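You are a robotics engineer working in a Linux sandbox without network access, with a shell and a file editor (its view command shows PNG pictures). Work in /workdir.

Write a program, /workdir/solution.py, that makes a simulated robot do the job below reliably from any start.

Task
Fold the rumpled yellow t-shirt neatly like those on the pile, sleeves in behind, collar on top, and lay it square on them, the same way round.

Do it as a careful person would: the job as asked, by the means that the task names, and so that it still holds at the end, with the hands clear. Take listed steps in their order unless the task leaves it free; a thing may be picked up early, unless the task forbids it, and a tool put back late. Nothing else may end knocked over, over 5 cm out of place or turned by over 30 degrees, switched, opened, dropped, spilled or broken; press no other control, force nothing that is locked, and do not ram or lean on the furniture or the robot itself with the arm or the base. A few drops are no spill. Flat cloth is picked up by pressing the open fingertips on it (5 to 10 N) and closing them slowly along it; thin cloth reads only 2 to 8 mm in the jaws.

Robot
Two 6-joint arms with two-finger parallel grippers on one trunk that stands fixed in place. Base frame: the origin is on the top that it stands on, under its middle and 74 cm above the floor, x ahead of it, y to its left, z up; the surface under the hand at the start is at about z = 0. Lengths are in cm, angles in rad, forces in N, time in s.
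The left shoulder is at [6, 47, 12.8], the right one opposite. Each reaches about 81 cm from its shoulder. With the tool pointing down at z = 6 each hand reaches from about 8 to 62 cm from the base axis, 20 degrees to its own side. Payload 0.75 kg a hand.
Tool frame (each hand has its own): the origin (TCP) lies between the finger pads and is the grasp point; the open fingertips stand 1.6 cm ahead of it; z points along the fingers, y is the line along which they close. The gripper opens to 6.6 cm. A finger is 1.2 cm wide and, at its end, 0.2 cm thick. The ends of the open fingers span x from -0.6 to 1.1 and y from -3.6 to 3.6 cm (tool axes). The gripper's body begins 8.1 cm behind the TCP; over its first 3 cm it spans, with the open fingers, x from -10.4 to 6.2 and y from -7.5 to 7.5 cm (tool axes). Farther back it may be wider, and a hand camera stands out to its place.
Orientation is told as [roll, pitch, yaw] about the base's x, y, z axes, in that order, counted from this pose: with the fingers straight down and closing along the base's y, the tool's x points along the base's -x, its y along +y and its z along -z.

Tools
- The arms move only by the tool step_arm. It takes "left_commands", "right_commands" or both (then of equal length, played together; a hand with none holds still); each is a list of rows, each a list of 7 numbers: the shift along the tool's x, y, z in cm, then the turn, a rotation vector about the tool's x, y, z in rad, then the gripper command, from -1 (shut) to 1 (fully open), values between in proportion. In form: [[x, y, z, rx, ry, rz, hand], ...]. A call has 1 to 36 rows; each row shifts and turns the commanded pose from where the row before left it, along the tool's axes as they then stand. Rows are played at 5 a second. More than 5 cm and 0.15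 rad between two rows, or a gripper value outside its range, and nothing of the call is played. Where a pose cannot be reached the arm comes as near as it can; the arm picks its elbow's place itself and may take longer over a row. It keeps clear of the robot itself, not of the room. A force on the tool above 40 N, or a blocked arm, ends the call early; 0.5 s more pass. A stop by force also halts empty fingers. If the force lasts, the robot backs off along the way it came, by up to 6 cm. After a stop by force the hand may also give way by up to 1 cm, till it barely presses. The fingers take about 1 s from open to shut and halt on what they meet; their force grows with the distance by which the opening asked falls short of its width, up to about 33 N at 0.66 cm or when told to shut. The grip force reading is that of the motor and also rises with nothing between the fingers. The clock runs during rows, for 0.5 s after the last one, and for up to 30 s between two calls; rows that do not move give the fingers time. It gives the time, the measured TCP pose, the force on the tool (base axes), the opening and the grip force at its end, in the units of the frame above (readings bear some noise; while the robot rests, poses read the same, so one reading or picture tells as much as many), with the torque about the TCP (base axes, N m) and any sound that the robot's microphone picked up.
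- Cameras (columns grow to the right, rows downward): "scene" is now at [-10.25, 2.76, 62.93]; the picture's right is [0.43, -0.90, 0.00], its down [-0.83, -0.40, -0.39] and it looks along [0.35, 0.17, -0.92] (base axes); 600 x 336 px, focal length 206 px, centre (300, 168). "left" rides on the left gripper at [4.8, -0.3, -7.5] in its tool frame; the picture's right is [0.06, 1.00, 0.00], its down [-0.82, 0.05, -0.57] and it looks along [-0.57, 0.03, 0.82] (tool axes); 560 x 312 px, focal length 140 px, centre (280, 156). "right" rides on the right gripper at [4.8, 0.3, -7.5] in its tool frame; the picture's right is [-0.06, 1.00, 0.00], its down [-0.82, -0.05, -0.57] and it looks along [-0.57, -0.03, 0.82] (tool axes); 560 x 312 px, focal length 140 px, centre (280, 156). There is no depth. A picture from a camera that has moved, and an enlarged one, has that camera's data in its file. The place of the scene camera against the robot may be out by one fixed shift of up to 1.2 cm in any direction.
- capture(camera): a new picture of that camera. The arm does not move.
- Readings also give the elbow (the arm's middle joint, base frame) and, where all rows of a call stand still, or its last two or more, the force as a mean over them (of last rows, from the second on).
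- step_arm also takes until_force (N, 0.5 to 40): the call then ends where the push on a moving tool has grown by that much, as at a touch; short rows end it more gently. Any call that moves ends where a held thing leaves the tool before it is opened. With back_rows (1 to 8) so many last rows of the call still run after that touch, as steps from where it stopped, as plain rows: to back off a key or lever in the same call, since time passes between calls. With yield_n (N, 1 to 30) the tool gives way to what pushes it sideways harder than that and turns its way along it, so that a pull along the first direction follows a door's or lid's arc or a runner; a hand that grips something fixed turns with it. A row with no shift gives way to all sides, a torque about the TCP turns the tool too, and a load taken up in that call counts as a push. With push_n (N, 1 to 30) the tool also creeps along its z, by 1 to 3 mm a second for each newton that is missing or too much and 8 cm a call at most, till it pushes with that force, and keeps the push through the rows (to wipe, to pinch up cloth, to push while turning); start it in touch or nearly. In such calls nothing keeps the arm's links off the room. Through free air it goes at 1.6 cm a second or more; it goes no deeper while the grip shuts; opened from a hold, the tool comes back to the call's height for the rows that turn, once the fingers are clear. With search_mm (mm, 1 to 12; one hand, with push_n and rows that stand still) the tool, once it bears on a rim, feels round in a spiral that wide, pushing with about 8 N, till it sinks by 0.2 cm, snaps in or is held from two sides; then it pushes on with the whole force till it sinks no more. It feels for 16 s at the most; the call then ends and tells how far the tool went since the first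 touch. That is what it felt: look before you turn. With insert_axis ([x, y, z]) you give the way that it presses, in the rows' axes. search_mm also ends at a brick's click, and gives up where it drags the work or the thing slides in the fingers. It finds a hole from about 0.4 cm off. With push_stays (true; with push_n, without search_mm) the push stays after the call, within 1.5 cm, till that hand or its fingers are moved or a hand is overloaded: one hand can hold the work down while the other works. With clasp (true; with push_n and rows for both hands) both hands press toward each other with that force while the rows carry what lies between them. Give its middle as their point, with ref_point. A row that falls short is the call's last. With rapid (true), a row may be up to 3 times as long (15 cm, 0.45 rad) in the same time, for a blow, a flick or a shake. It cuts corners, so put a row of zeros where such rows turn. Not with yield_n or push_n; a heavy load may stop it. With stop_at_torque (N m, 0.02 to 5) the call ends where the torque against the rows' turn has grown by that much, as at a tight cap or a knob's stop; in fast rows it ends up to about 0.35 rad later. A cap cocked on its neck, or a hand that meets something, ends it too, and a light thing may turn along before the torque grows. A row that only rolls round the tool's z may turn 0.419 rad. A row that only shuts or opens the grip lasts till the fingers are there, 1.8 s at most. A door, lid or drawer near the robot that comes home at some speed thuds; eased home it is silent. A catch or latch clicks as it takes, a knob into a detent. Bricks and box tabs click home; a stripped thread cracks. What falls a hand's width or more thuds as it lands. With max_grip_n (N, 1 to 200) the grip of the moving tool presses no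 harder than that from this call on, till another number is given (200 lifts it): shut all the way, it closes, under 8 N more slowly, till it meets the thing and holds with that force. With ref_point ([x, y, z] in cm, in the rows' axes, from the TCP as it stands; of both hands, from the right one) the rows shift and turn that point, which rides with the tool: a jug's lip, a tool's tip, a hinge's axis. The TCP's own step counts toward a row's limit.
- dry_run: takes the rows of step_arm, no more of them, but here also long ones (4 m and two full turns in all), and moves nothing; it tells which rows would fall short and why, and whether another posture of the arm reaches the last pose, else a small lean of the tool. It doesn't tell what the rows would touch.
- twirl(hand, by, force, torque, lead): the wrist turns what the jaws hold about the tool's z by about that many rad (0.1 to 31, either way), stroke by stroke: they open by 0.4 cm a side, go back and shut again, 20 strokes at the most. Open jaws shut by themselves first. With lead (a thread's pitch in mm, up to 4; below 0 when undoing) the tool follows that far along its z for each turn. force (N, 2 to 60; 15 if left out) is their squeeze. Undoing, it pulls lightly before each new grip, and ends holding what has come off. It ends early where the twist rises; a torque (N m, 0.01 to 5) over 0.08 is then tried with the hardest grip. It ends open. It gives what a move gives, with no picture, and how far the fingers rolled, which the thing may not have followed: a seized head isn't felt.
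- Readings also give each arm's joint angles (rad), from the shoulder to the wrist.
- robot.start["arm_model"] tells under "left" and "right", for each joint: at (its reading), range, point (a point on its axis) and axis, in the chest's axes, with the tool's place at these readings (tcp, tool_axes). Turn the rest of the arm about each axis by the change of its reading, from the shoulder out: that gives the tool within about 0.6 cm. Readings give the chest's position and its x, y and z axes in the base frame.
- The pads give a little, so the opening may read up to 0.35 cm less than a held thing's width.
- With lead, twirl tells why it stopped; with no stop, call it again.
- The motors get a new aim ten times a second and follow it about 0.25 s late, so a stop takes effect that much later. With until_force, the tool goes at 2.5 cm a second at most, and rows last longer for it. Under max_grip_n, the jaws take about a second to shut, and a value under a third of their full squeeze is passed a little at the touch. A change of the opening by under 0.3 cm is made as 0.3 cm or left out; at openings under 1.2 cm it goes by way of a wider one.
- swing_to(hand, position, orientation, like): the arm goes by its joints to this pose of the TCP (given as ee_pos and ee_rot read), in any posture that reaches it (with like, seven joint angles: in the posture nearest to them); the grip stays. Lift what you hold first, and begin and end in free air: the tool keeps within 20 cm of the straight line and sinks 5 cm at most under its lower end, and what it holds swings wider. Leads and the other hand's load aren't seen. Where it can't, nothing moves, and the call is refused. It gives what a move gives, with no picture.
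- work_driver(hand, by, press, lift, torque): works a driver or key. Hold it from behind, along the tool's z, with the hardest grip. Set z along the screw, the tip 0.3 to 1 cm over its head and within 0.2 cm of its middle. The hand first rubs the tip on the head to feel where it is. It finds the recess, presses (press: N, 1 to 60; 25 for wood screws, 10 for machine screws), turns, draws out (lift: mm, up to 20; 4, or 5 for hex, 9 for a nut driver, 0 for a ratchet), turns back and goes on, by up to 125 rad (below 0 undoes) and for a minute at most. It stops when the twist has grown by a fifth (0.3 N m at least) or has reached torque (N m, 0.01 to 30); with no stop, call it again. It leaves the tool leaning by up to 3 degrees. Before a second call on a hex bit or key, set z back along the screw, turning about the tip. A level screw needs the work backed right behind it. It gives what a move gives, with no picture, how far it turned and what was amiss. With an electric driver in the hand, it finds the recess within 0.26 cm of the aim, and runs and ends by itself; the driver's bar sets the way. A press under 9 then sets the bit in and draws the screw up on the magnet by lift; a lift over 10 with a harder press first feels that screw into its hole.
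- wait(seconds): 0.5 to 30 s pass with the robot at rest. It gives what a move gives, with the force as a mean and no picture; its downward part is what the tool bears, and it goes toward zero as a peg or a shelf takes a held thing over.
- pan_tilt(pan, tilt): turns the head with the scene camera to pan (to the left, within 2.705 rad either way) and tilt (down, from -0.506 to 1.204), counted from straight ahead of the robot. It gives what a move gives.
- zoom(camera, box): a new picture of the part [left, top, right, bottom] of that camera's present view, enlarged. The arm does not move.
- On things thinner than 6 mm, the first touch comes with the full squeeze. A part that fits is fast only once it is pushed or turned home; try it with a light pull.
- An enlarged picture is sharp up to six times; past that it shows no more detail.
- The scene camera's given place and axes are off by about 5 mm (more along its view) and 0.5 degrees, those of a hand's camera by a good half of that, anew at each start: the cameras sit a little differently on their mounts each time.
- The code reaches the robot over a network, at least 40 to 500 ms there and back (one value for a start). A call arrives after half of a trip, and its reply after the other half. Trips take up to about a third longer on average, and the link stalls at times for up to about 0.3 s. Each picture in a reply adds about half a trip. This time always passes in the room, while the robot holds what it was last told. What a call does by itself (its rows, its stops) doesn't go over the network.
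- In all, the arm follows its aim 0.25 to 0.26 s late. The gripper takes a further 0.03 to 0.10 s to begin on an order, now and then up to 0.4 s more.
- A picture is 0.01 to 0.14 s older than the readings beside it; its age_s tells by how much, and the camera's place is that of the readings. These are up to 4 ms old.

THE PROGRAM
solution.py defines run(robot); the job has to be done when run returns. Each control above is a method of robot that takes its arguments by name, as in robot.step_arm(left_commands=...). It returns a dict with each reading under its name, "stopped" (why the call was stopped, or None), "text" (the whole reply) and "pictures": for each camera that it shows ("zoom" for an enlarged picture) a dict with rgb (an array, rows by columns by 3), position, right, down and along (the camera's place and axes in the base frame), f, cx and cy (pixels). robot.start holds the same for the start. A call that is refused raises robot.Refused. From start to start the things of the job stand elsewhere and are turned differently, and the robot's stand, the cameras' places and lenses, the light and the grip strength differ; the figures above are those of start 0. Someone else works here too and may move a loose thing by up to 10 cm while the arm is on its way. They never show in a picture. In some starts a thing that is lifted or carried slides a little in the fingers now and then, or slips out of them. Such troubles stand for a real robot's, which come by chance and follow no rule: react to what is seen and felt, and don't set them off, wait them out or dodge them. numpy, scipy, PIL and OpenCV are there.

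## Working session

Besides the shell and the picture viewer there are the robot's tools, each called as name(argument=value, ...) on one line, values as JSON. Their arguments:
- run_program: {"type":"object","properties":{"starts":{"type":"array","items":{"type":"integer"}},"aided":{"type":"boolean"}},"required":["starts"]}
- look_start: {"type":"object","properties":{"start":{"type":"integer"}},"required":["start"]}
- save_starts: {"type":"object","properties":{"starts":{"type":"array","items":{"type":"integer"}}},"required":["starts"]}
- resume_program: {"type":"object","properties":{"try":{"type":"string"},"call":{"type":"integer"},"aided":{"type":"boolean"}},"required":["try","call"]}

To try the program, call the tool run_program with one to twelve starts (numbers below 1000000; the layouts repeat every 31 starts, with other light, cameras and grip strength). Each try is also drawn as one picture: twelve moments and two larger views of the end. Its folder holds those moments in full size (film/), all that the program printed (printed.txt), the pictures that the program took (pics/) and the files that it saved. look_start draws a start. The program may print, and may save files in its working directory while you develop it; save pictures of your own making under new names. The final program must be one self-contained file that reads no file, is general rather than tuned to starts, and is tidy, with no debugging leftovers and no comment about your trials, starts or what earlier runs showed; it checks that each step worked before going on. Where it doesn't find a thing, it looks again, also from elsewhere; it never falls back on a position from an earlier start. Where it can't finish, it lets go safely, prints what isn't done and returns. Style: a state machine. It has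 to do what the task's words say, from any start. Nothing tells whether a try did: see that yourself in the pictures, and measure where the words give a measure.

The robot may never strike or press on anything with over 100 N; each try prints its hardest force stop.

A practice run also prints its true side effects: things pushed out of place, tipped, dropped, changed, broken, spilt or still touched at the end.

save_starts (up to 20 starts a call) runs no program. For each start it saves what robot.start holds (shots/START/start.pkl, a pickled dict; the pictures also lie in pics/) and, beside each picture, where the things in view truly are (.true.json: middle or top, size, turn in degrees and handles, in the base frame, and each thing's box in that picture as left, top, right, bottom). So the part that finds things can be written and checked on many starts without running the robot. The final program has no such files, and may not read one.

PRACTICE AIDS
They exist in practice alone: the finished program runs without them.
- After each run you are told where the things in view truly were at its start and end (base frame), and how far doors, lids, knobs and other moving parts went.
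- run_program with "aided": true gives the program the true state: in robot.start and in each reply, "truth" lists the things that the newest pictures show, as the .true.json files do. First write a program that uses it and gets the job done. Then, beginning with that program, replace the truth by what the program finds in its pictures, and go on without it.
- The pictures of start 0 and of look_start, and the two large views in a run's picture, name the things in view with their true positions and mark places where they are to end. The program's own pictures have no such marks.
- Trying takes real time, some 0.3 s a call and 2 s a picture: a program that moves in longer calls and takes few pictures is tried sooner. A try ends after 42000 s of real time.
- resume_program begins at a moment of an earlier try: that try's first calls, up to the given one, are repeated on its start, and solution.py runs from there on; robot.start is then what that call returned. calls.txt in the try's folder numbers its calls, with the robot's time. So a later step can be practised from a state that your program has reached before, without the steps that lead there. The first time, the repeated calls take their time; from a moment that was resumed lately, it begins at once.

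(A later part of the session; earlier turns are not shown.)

```bash
cd /workdir; ls; ls src dev runs | head -120
```

```text
dev
pics
runs
shots
solution.py
src
start0
view
dev:
__pycache__
build.py
corr.pkl
draw.py
exp7.py
exp8.py
fake.py
fits007.pkl
layouts.py
lib.py
mkset.py
mont.py
set007.pkl
sheet.py
sol.py
spy.py
t_cal.py
t_fit.py
t_show.py
t_tab.py
tipcal.py

runs:
003_start0
004_start12
005_start12
005_start13
005_start14
005_start16
006_start0
006_start1
006_start10
006_start13
006_start18
006_start19
006_start2
006_start23
006_start25
006_start28
006_start30
006_start5
007_start12
007_start13
007_start14
007_start16
007_start17
007_start19
007_start2
007_start25
007_start30
007_start43
007_start44
007_start5
008_start12
009_start16

src:
a_geometry.py
b_motion.py
c_vision.py
d_pattern.py
e_room.py
f_plan.py
g_hands.py
```

```bash
cd /workdir; wc -l src/*.py dev/*.py; cat src/a_geometry.py src/b_motion.py
```

```text
   152 src/a_geometry.py
   151 src/b_motion.py
   116 src/c_vision.py
   190 src/d_pattern.py
   184 src/e_room.py
   165 src/f_plan.py
    70 src/g_hands.py
     3 dev/build.py
    17 dev/draw.py
   202 dev/exp7.py
   188 dev/exp8.py
    34 dev/fake.py
    47 dev/layouts.py
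   122 dev/lib.py
    18 dev/mkset.py
    17 dev/mont.py
    11 dev/sheet.py
  1028 dev/sol.py
    32 dev/spy.py
    18 dev/t_cal.py
     8 dev/t_fit.py
    10 dev/t_show.py
    14 dev/t_tab.py
    26 dev/tipcal.py
  2823 total
import itertools
import math

import cv2
import numpy as np
from scipy.optimize import least_squares
from scipy.spatial.transform import Rotation, Slerp

SIDES = ("left", "right")
OTHER = {"left": "right", "right": "left"}
SIGN = {"left": 1.0, "right": -1.0}
UP = np.array([0.0, 0.0, 1.0])

# The robot (cm, rad).
SHOULDER = {side: np.array([6.0, 47.0 * SIGN[side], 12.8]) for side in SIDES}
UPPER_ARM, FOREARM, HAND = 30.6, 30.0, 21.6
WRIST_REACH = 58.0
WRIST_BEND = 2.08
TOOL_DOWN = np.diag([-1.0, 1.0, -1.0])
FULL_OPENING = 6.6
FINGERTIP = np.array([0.25, 0.0, 1.6])
GRIPPER_HULL = np.array(
    [[6.2, 0, -7], [2.5, 7.5, -8.1], [2.5, -7.5, -8.1], [-2.5, 7.5, -8.1], [-2.5, -7.5, -8.1],
     [2.5, 0, -8.1], [2, 4, -4], [2, -4, -4], [-10.4, 2.5, -8.1], [-10.4, -2.5, -8.1],
     [-13, 0, -12], [4, 0, -14], [4, 4, -20], [4, -4, -20]]) - FINGERTIP
POST_FOOT, POST_TOP = np.array([1.0, 0.0, 0.0]), np.array([-16.0, 0.0, 52.0])
HEAD, HEAD_RADIUS = np.array([-14.0, 0.0, 61.0]), 9.0
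POST_RADIUS, POST_FOOT_RADIUS, ARM_FOOT_RADIUS = 2.5, 5.0, 10.7


class Setback(Exception):
    """A step did not work; the job looks again and goes on from what it sees."""


# ---------------------------------------------------------------- geometry

def unit(vector):
    vector = np.asarray(vector, float)
    return vector / (np.linalg.norm(vector, axis=-1, keepdims=True) + 1e-9)


def heading(vector):
    return math.atan2(vector[1], vector[0])


def direction(angle):
    return np.stack([np.cos(angle), np.sin(angle)], -1)


def wrapped(angle, period=2 * math.pi):
    return (angle + period / 2) % period - period / 2


def at_height(xy, z):
    xy = np.asarray(xy, float)[..., :2]
    return np.concatenate([xy, np.broadcast_to(z, xy.shape[:-1])[..., None]], -1)


def turn(rotation_vector):
    return Rotation.from_rotvec(rotation_vector).as_matrix()


def turn_between(start, end):
    """The rotation vector, in the axes of start, that leads from start to end."""
    return Rotation.from_matrix(start.T @ end).as_rotvec()


def tool_axes(yaw, tilt):
    """The tool leaning by tilt towards yaw, its fingers closing level and across yaw."""
    yaw, tilt = np.broadcast_arrays(yaw, tilt)
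    ahead, sine, cosine = at_height(direction(yaw), 0.0), np.sin(tilt)[..., None], np.cos(tilt)[..., None]
    return np.stack([-cosine * ahead - sine * UP, np.cross(UP, ahead), sine * ahead - cosine * UP], -1)


def lean_of(axes):
    """The level rotation vector by which a tool leans away from straight down."""
    return unit(np.cross(-UP, axes[:, 2])) * math.acos(np.clip(-axes[2, 2], -1, 1))


def yaw_of(axes):
    """The yaw that a tool has when it is stood upright."""
    return heading(-(turn(-lean_of(axes)) @ axes)[:, 0])


def bearing(side, point):
    return heading(np.asarray(point)[:2] - SHOULDER[side][:2])


def outward(side, point, tilt):
    """The pose at point with the tool leaning straight away from the arm's shoulder."""
    return np.asarray(point, float), tool_axes(bearing(side, point), tilt)


def arm_posture(side, point, axes):
    """Shoulder-to-wrist distance, wrist bend and the forearm's direction for one pose or many."""
    wrist = point - HAND * axes[..., 2] - SHOULDER[side]
    span = np.linalg.norm(wrist, axis=-1)
    inner = np.arccos(np.clip((span ** 2 + FOREARM ** 2 - UPPER_ARM ** 2) / (2 * span * FOREARM), -1, 1))
    slope = np.arctan2(np.hypot(wrist[..., 0], wrist[..., 1]), wrist[..., 2]) + inner
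    forearm = at_height(unit(wrist[..., :2]) * np.sin(slope)[..., None], np.cos(slope))
    return span, np.arccos(np.clip((forearm * axes[..., 2]).sum(-1), -1, 1)), forearm


def within_reach(side, point, axes):
    """The nearest pose that the arm holds without stretching out or overbending its wrist."""
    for _ in range(400):
        span, bend, _ = arm_posture(side, point, axes)
        if span <= WRIST_REACH and bend <= WRIST_BEND:
            break
        away = unit(point - SHOULDER[side])
        if axes[:, 2] @ away > 0.9:
            point = point - 0.1 * away
        else:
            axes = turn(0.01 * unit(np.cross(axes[:, 2], away))) @ axes
    return point, axes


def post_distance(points):
    """The distance of points from the head and the post that carries it."""
    along = POST_TOP - POST_FOOT
    share = np.clip((points - POST_FOOT) @ along / (along @ along), 0, 1)
    return np.minimum(np.linalg.norm(points - POST_FOOT - share[..., None] * along, axis=-1) - POST_RADIUS,
                      np.linalg.norm(points - HEAD, axis=-1) - HEAD_RADIUS)


def excess(values):
    """The squares of what lies above zero."""
    return np.maximum(values, 0) ** 2


def box_distance(local, half_size):
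    """Signed distance of points from a rectangle about the origin."""
    beyond = np.abs(local) - half_size
    return np.linalg.norm(np.maximum(beyond, 0), axis=-1) + np.minimum(beyond.max(-1), 0)


class Frame:
    """Axes on the table: v runs towards a shirt's collar and u to the right of that."""

    def __init__(self, origin, angle):
        self.origin = np.asarray(origin, float)
        self.angle = float(angle)
        self.v = direction(self.angle)
        self.u = np.array([self.v[1], -self.v[0]])

    def world(self, local):
        local = np.asarray(local, float)
        return self.origin + local[..., :1] * self.u + local[..., 1:] * self.v

    def local(self, points):
        offset = np.asarray(points, float)[..., :2] - self.origin
        return np.stack([offset @ self.u, offset @ self.v], -1)


# ---------------------------------------------------------------- motion

class Arms:
    """Moves both hands through poses, each the fingertips' place and the tool's axes in the base frame."""

    ROW_SHIFT, ROW_TURN, ROWS_PER_CALL = 4.5, 0.14, 36
    PRESS_DEPTH = 0.6

    def __init__(self, robot):
        self.robot = robot
        self.reading = robot.start
        self.aim = {side: self.pose(side) for side in SIDES}
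        self.opening = {side: self.width(side) if self.width(side) > 1.5 else 0.0 for side in SIDES}

    def pose(self, side):
        axes = Rotation.from_euler("xyz", self.reading[side + "_ee_rot"]).as_matrix() @ TOOL_DOWN
        return np.array(self.reading[side + "_ee_pos"], float) + axes @ FINGERTIP, axes

    def place(self, side):
        return self.pose(side)[0]

    def width(self, side):
        return float(self.reading[side + "_grip_width"])

    def holds_cloth(self, side):
        return self.opening[side] == 0 and 0.04 < self.width(side) < 2.5

    def wait(self, seconds):
        self.reading = self.robot.wait(seconds=seconds)

    def play(self, tracks, **options):
        """Plays one (point, axes, opening) per row and hand; tells whether a stop ended it."""
        count = len(next(iter(tracks.values())))
        for first in range(0, count, self.ROWS_PER_CALL):
            commands, passed = {}, {}
            for side, track in tracks.items():
                point, axes = self.aim[side]
                passed[side] = [(point, axes, self.opening[side])] + track[first:first + self.ROWS_PER_CALL]
                rows = []
                for next_point, next_axes, opening in passed[side][1:]:
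                    shift = next_point - point - (next_axes - axes) @ FINGERTIP
                    rows.append([*(axes.T @ shift).tolist(), *turn_between(axes, next_axes).tolist(),
                                 float(np.clip(2 * opening / FULL_OPENING - 1, -1, 1))])
                    point, axes = next_point, next_axes
                commands[side + "_commands"] = rows
            self.reading = self.robot.step_arm(**commands, **options)
            stopped = bool(self.reading["stopped"])
            for side, poses in passed.items():
                self.aim[side], self.opening[side] = poses[-1][:2], poses[-1][2]
                if stopped:
                    self.aim[side] = self._where_stopped(side, poses)
            if stopped:
                return True
        return False

    def _where_stopped(self, side, poses):
        """The pose on the commanded line that lies nearest to where the tool is."""
        point, axes = self.pose(side)
        line = [pose for start, end in zip(poses, poses[1:]) for pose in self._between(start, end, 8)]
        best = min(line, key=lambda pose: np.linalg.norm(pose[0] - point)
                   + 5 * np.linalg.norm(turn_between(pose[1], axes)))
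        return best[:2] if np.linalg.norm(best[0] - point) < 2.5 else (point, axes)

    @staticmethod
    def _between(start, end, count):
        twist = turn_between(start[1], end[1])
        return [(start[0] + (end[0] - start[0]) * t, start[1] @ turn(twist * t), end[2])
                for t in np.arange(1, count + 1) / count]

    def move(self, ways, speed=ROW_SHIFT, openings=None, rest=0, **options):
        """Takes the hands together through their lists of (point, axes), at speed cm a row."""
        sides = list(ways)
        opening = {side: (openings or {}).get(side, self.opening[side]) for side in sides}
        fine = {side: [] for side in sides}
        here = {side: (*self.aim[side], opening[side]) for side in sides}
        for index in range(max(map(len, ways.values()))):
            goal = {}
            for side in sides:
                point, axes = ways[side][min(index, len(ways[side]) - 1)]
                goal[side] = (np.asarray(point, float), here[side][1] if axes is None else axes, opening[side])
            count = 1 + int(8 * max(self._rows_needed(here[side], goal[side], speed) for side in sides))
            for side in sides:
                fine[side] += [(*within_reach(side, point, axes), width)
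                               for point, axes, width in self._between(here[side], goal[side], count)]
            here = goal
        tracks = {side: [] for side in sides}
        last = {side: self.aim[side] for side in sides}
        count = len(fine[sides[0]])
        for index in range(count):
            if index + 1 == count or max(
                    self._rows_needed(last[side], fine[side][index + 1], speed) for side in sides) > 1:
                steps = math.ceil(max(self._rows_needed(last[side], fine[side][index], self.ROW_SHIFT)
                                      for side in sides) + 1e-9)
                for side in sides:
                    tracks[side] += self._between(last[side], fine[side][index], steps)
                    last[side] = fine[side][index]
        stopped = self.play({side: track + track[-1:] * rest for side, track in tracks.items()}, **options)
        if not stopped:
            self._check_arrival(sides)
        elif "until_force" not in options:
            raise Setback("a move was stopped: " + str(self.reading["stopped"]))
        return stopped

    def _rows_needed(self, start, end, speed):
        return max(np.linalg.norm(end[0] - start[0]) / speed,
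                   np.linalg.norm(turn_between(start[1], end[1])) / self.ROW_TURN)

    def _check_arrival(self, sides):
        for side in sides:
            if np.linalg.norm(self.place(side) - self.aim[side][0]) > 4.5:
                self.aim[side] = self.pose(side)
                raise Setback(f"the {side} hand fell short of its pose")

    def settle(self, goals, tolerance=0.35):
        """Takes out what the soft joints leave between the hands and their goals."""
        errors = {side: goal - self.place(side) for side, goal in goals.items()}
        ways = {side: [(self.aim[side][0] + np.clip(error, -2, 2), None)]
                for side, error in errors.items() if np.linalg.norm(error) > tolerance}
        if ways:
            self.move(ways)

    def set_opening(self, openings):
        self.play({side: [(*self.aim[side], opening)] for side, opening in openings.items()})

    def press_and_shut(self, heights, force):
        """Lowers the open fingertips to the cloth, presses lightly and shuts them slowly."""
        tracks = {}
        for side, height in heights.items():
            point, axes = self.aim[side]
            drop = np.clip(self.place(side)[2] - height, 0, 8) * UP
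            opening = self.opening[side]
            tracks[side] = ([(point - 0.6 * drop, axes, opening)] + [(point - drop, axes, opening)] * 5
                            + [(point - drop, axes, opening * part) for part in (0.6, 0.3, 0.0)])
        stopped = self.play(tracks, push_n=force)
        for side in heights:
            point, axes = self.aim[side]
            sunk = (self.place(side)[2] - self.PRESS_DEPTH - point[2]) / axes[2, 2]
            self.aim[side] = point + sunk * axes[:, 2], axes
        if stopped:
            raise Setback("a pinch was stopped: " + str(self.reading["stopped"]))
        if any(self.width(side) > 2.5 for side in heights):
            self.play({side: [(self.aim[side][0] + 0.4 * UP, self.aim[side][1], 0.0)] * 6 for side in heights})

    def swing(self, side, point, axes):
        """Goes to a pose by the joints, which also frees an arm that is stuck."""
        angles = Rotation.from_matrix(axes @ TOOL_DOWN).as_euler("xyz")
        self.reading = self.robot.swing_to(hand=side, position=(point - axes @ FINGERTIP).tolist(),
                                           orientation=angles.tolist())
        self.aim[side] = (point, axes) if np.linalg.norm(self.place(side) - point) < 3 else self.pose(side)
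```

```bash
cd /workdir; cat src/c_vision.py src/d_pattern.py
```

```text
# ---------------------------------------------------------------- pictures

class View:
    """One picture with its camera, put right by a shift and a small turn of the camera."""

    def __init__(self, picture, correction=np.zeros(6)):
        self.rgb = np.asarray(picture["rgb"])
        self.position = np.asarray(picture["position"], float) + correction[:3]
        self.axes = np.array([picture[key] for key in ("right", "down", "along")], float).T @ turn(correction[3:])
        self.f = float(picture["f"])
        self.centre = np.array([picture["cx"], picture["cy"]], float)

    def pixel(self, points):
        local = (np.asarray(points, float) - self.position) @ self.axes
        return self.centre + self.f * local[..., :2] / np.maximum(local[..., 2:], 1e-3)

    def ray(self, pixels):
        return unit(at_height((np.asarray(pixels, float) - self.centre) / self.f, 1.0) @ self.axes.T)

    def on_plane(self, pixels, point, normal):
        rays = self.ray(pixels)
        return self.position + rays * (((point - self.position) @ normal) / (rays @ normal))[..., None]

    def sample(self, image, points):
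        """The values of an image of this view at a 2-D array of points in the room."""
        where = np.clip(self.pixel(points) - 0.5, -1e4, 1e4).astype(np.float32)
        return cv2.remap(image, where[..., 0], where[..., 1], cv2.INTER_LINEAR)

    def covered_by(self, corners):
        """The pixels inside the convex hull of some points in the room."""
        mask = np.zeros(self.rgb.shape[:2], np.uint8)
        if ((corners - self.position) @ self.axes[:, 2]).min() > 1:
            cv2.fillConvexPoly(mask, cv2.convexHull(np.round(self.pixel(corners) - 0.5).astype(np.int32)), 1)
        return mask > 0


class Grid:
    """A raster over a rectangle of a plane; rows run along the first coordinate."""

    def __init__(self, low, high, per_cm):
        self.low, self.per_cm = np.asarray(low, float), per_cm
        self.shape = tuple(np.ceil((np.asarray(high) - self.low) * per_cm).astype(int))

    def points(self, cells=None):
        if cells is None:
            cells = np.stack(np.indices(self.shape), -1)
        return self.low + cells / self.per_cm

    def cells(self, points):
        return (np.asarray(points, float)[..., :2] - self.low) * self.per_cm

    def filled(self, polygon):
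        mask = np.zeros(self.shape, np.uint8)
        cv2.fillPoly(mask, [np.round(16 * self.cells(polygon)[:, ::-1]).astype(np.int32)], 1, shift=4)
        return mask > 0


class Region:
    """A patch of a plane, with its outline and the signed distance from it (negative inside)."""

    def __init__(self, grid, mask):
        self.grid, self.mask = grid, mask
        inside = mask.astype(np.uint8)
        outer = cv2.distanceTransform(1 - inside, cv2.DIST_L2, cv2.DIST_MASK_PRECISE)
        inner = cv2.distanceTransform(inside, cv2.DIST_L2, cv2.DIST_MASK_PRECISE)
        self.field = cv2.GaussianBlur(np.where(mask, 0.5 - inner, outer - 0.5) / grid.per_cm, (0, 0), 0.8)
        contour = max(cv2.findContours(inside, cv2.RETR_EXTERNAL, cv2.CHAIN_APPROX_NONE)[0], key=len)
        self.outline = resampled(grid.points(contour[:, 0, ::-1]), 0.25)
        self.area = mask.sum() / grid.per_cm ** 2
        self.centre = grid.points(np.argwhere(mask).mean(0))

    def distance(self, points):
        cells = self.grid.cells(points)
        held = np.clip(cells, 0, np.array(self.grid.shape) - 1.001)
        whole = held.astype(int)
        i, j = whole[..., 0], whole[..., 1]
        a, b = held[..., 0] - i, held[..., 1] - j
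        field = self.field
        return ((field[i, j] * (1 - b) + field[i, j + 1] * b) * (1 - a)
                + (field[i + 1, j] * (1 - b) + field[i + 1, j + 1] * b) * a
                + np.abs(cells - held).sum(-1) / self.grid.per_cm)

    def nearest_edge(self, point):
        return self.outline[np.linalg.norm(self.outline - point, axis=1).argmin()]


def resampled(polygon, spacing):
    """Evenly spaced points round a closed polygon."""
    closed = np.vstack([polygon, polygon[:1]])
    along = np.concatenate([[0], np.cumsum(np.linalg.norm(np.diff(closed, axis=0), axis=1))])
    marks = np.linspace(0, along[-1], max(3, round(along[-1] / spacing)), endpoint=False)
    return np.stack([np.interp(marks, along, closed[:, k]) for k in (0, 1)], -1)


def yellow(rgb):
    """The pixels of the cloth's colour, in light and in shade."""
    red, green, blue = cv2.split(cv2.GaussianBlur(rgb.astype(np.float32), (0, 0), 0.8))
    return ((np.minimum(red, 1.25 * green) - blue > 0.27 * red + 5) & (green < 1.13 * red) & (green > 0.48 * red))


def opened(mask, size):
    kernel = cv2.getStructuringElement(cv2.MORPH_ELLIPSE, (size, size))
    return cv2.morphologyEx(mask.astype(np.uint8), cv2.MORPH_OPEN, kernel) > 0


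def widened(mask, size):
    return cv2.dilate(mask.astype(np.uint8), cv2.getStructuringElement(cv2.MORPH_ELLIPSE, (size, size))) > 0


def patches(mask, least=1):
    """The connected parts of a mask with their holes filled, the largest first."""
    contours = cv2.findContours(mask.astype(np.uint8), cv2.RETR_EXTERNAL, cv2.CHAIN_APPROX_NONE)[0]
    return [cv2.drawContours(np.zeros(mask.shape, np.uint8), [contour], -1, 1, cv2.FILLED) > 0
            for contour in sorted(contours, key=cv2.contourArea, reverse=True) if cv2.contourArea(contour) >= least]


# ---------------------------------------------------------------- the shirt's pattern

# Half of the flat shirt's outline (cm): u from its middle line, v from its hem.
NECK, COLLAR_TIP, COLLAR_FOOT = (0.0, 43.0), (5.6, 44.0), (7.0, 43.0)
SHOULDER_TIP, CUFF_TOP, CUFF_FOOT = (13.2, 40.3), (24.5, 33.0), (18.8, 24.5)
ARMPIT, HEM_CORNER = (15.3, 26.0), (15.3, 0.0)
HALF_OUTLINE = np.array([NECK, COLLAR_TIP, COLLAR_FOOT, SHOULDER_TIP, CUFF_TOP, CUFF_FOOT, ARMPIT, HEM_CORNER])
OUTLINE = np.vstack([HALF_OUTLINE, HALF_OUTLINE[:0:-1] * (-1, 1)])
MIDDLE = np.array([0.0, 22.0])
PATTERN_GRID = Grid((-45, -20), (45, 65), 4)
PATTERN = Region(PATTERN_GRID, PATTERN_GRID.filled(OUTLINE))
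KNOTS = np.array([(u, v) for u in (-15, 0, 15) for v in (0, 14, 28, 42)] + [(-24, 30), (24, 30)], float)


def mirrored(points, crease):
    """Points reflected in a crease, given as the angle of its outward normal and its offset."""
    normal = direction(crease[0])
    return points - 2 * (points @ normal - crease[1])[..., None] * normal


def beyond(points, crease):
    return points @ direction(crease[0]) - crease[1]


class Fit:
    """The pattern laid on a silhouette: placed, slightly warped and folded along at most one crease."""

    def __init__(self, silhouette, frame, crease):
        self.silhouette, self.frame, self.crease = silhouette, frame, crease
        self.warp = np.zeros_like(KNOTS)
        self.edge = silhouette.outline[::4]
        self.rim = resampled(OUTLINE, 1.5)
        self.rigid_error = self.error = math.inf

    def _shift(self, local):
        weights = np.exp(-((local[..., None, :] - KNOTS) ** 2).sum(-1) / (2 * 9.0 ** 2))
        return weights @ self.warp / (weights.sum(-1, keepdims=True) + 0.05)

    def unfolded(self, local):
        local = np.asarray(local, float)
        return self.frame.world(local + self._shift(local))

    def world(self, local):
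        points = self.unfolded(local)
        if self.crease is None:
            return points
        return np.where(beyond(points, self.crease)[..., None] > 0, mirrored(points, self.crease), points)

    def _pattern_distance(self, points):
        local = self.frame.local(points)
        return PATTERN.distance(local - self._shift(local - self._shift(local)))

    def gaps(self):
        """How far the silhouette's edge is from the pattern's, and the pattern is outside it."""
        off_edge = self._pattern_distance(self.edge)
        if self.crease is not None:
            off_edge = np.minimum(off_edge, self._pattern_distance(mirrored(self.edge, self.crease)))
            off_edge = np.maximum(off_edge, beyond(self.edge, self.crease))
        return np.concatenate([off_edge, np.maximum(self.silhouette.distance(self.world(self.rim)), 0)])

    def refine(self, warped):
        def residuals(values):
            self.frame = Frame(values[:2], values[2])
            if self.crease is not None:
                self.crease = values[3:5]
            if warped:
                self.warp = values[5:].reshape(-1, 2)
            return np.concatenate([self.gaps(), 0.3 * self.warp.ravel()])

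        start = [*self.frame.origin, self.frame.angle, *((0, 0) if self.crease is None else self.crease)]
        start = np.concatenate([start, self.warp.ravel() if warped else []])
        scale = np.concatenate([[1, 1, 0.04, 0.03, 1], np.ones(len(start) - 5)])
        best = least_squares(lambda step: residuals(start + step * scale), np.zeros(len(start)),
                             loss="soft_l1", f_scale=0.7, max_nfev=25).x
        residuals(start + best * scale)
        self.error = float(np.sqrt(np.mean(np.minimum(np.abs(self.gaps()), 4) ** 2)))
        if not warped:
            self.rigid_error = self.error
        return self

    def lies_single(self, local, margin):
        """Whether no other part of the shirt lies within margin of a point of the pattern."""
        if self.crease is None:
            return True
        point = self.unfolded(local)
        return bool(self._pattern_distance(mirrored(point, self.crease)) > margin)


def likely_creases(silhouette):
    """The long straight stretches of the silhouette's hull."""
    hull = cv2.convexHull(silhouette.outline.astype(np.float32))
    corners = cv2.approxPolyDP(hull, 1.6, True)[:, 0].astype(float)
    creases = []
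    for start, end in zip(corners, np.roll(corners, -1, 0)):
        normal = unit([end[1] - start[1], start[0] - end[0]])
        normal *= np.sign((start - silhouette.centre) @ normal)
        if np.linalg.norm(end - start) > 13:
            creases.append(np.array([heading(normal), start @ normal]))
    return creases


def rough_frames(silhouette, crease, count):
    """The best few placings of the pattern from a coarse search."""
    edge, rim = resampled(silhouette.outline, 4.0), resampled(OUTLINE, 5.0) - MIDDLE
    span = 6 if crease is None else 15
    steps = np.arange(-span, span + 1, 2.5)
    middles = silhouette.centre + np.stack(np.meshgrid(steps, steps), -1).reshape(-1, 1, 2)
    found = []
    for angle in np.radians(np.arange(0, 360, 10)):
        frame = Frame((0, 0), angle)
        off_edge = PATTERN.distance(frame.local(edge - middles) + MIDDLE)
        laid = middles + frame.world(rim)
        if crease is not None:
            off_edge = np.minimum(off_edge, PATTERN.distance(frame.local(mirrored(edge, crease) - middles) + MIDDLE))
            off_edge = np.maximum(off_edge, beyond(edge, crease))
            laid = np.where(beyond(laid, crease)[..., None] > 0, mirrored(laid, crease), laid)
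        cost = np.minimum(np.abs(off_edge), 4).mean(1) + np.clip(silhouette.distance(laid), 0, 4).mean(1)
        found.append((cost.min(), Frame(middles[cost.argmin(), 0] - frame.world(MIDDLE), angle)))
    dips = [entry for k, entry in enumerate(found) if entry[0] <= min(found[k - 1][0], found[(k + 1) % 36][0])]
    return [frame for _, frame in sorted(dips, key=lambda entry: entry[0])[:count]]


def fit_pattern(silhouette):
    """The ways in which the shirt, flat or folded once, explains a silhouette; the best first."""
    fits = [Fit(silhouette, frame, crease).refine(False)
            for crease in [None] + likely_creases(silhouette) for frame in rough_frames(silhouette, crease, 3)]
    fits.sort(key=lambda fit: fit.rigid_error)
    chosen = fits[:4] + [fit for fit in fits[4:] if fit.crease is None][:1]
    return sorted((fit.refine(True) for fit in chosen), key=lambda fit: fit.error + fit.rigid_error)


class Body:
    """The trunk of a shirt that lies spread out, fitted without regard to the sleeves."""

    HEM = np.array([(u, 0.0) for u in np.linspace(-8, 8, 7)])
    FLANKS = np.array([(u, v) for u in (-15.3, 15.3) for v in np.linspace(7, 21, 7)])
    TOP = np.array([(u, np.interp(abs(u), *HALF_OUTLINE[:4].T)) for u in np.linspace(-11, 11, 15)])
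    RIM = np.vstack([HEM, FLANKS, TOP])

    def __init__(self, silhouette, guess):
        def residuals(values):
            self.frame = Frame(values[:2], values[2] / 20)
            self.strain = values[3:] / 20
            return np.concatenate([silhouette.distance(self.world(self.RIM)), 0.8 * values[3:]])

        best = least_squares(residuals, np.array([*guess.origin, 20 * guess.angle, 0, 0, 0]),
                             loss="soft_l1", f_scale=0.5, diff_step=1e-3)
        self.error = float(np.sqrt(np.mean(residuals(best.x)[:len(self.RIM)] ** 2)))

    def world(self, local):
        across, along, shear = self.strain
        return self.frame.world(np.asarray(local, float) @ np.array([[1 + across, shear], [0, 1 + along]]))


def tips_of(silhouette, depth=3.0):
    """The corners of a silhouette, as (index on its outline, inward direction, sharpness)."""
    outline = silhouette.outline
    step = round(depth / 0.25)
    before, after = np.roll(outline, step, 0) - outline, np.roll(outline, -step, 0) - outline
    inwards = unit(unit(before) + unit(after))
    sharpness = np.where(silhouette.distance(outline + 0.5 * (before + after)) < 0,
                         math.pi - np.arccos(np.clip((unit(before) * unit(after)).sum(1), -1, 1)), 0)
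    return [(k, inwards[k], float(sharpness[k])) for k in range(len(outline))
            if sharpness[k] > 0.5 and sharpness[k] >= np.roll(sharpness, step - k)[:2 * step + 1].max()]


def likely_hems(silhouette):
    """Straight edges between two corners that may be the hem: (doubt, frame, width), the best first."""
    outline, found = silhouette.outline, []
    corners = [index for index, _, sharpness in tips_of(silhouette) if sharpness > 0.6]
    for first, second in itertools.permutations(corners, 2):
        ring = np.roll(outline, -first, 0)
        last = (second - first) % len(outline)
        width = np.linalg.norm(ring[last] - ring[0])
        if not 23 < width < 36 or 0.25 * last > 1.3 * width:
            continue
        frame = Frame((ring[0] + ring[last]) / 2, heading(ring[last] - ring[0]) + math.pi / 2)
        if frame.local(silhouette.centre)[1] < 0:
            frame = Frame(frame.origin, frame.angle + math.pi)
        ring = frame.local(ring)
        doubt = ((width - 30.8) / 2.5) ** 2 + (np.abs(ring[:last, 1]).mean() / 0.9) ** 2
        doubt += excess((34 - ring[:, 1].max()) / 4) + excess((ring[:, 1].max() - 47) / 2)
        for corner, way in ((0, -1), (last, 1)):
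            flank = (ring[(corner + way * np.arange(12, 76)) % len(ring)] - ring[corner]) * (-np.sign(ring[corner, 0]), 1)
            slant = np.median(np.arctan2(flank[:, 0], flank[:, 1]))
            doubt += (slant / (0.21 if slant < 0 else 0.49)) ** 2 + np.abs(flank @ direction(-slant)).mean() ** 2
        found.append((float(doubt), frame, float(width)))
    return sorted(found, key=lambda entry: entry[0])
```

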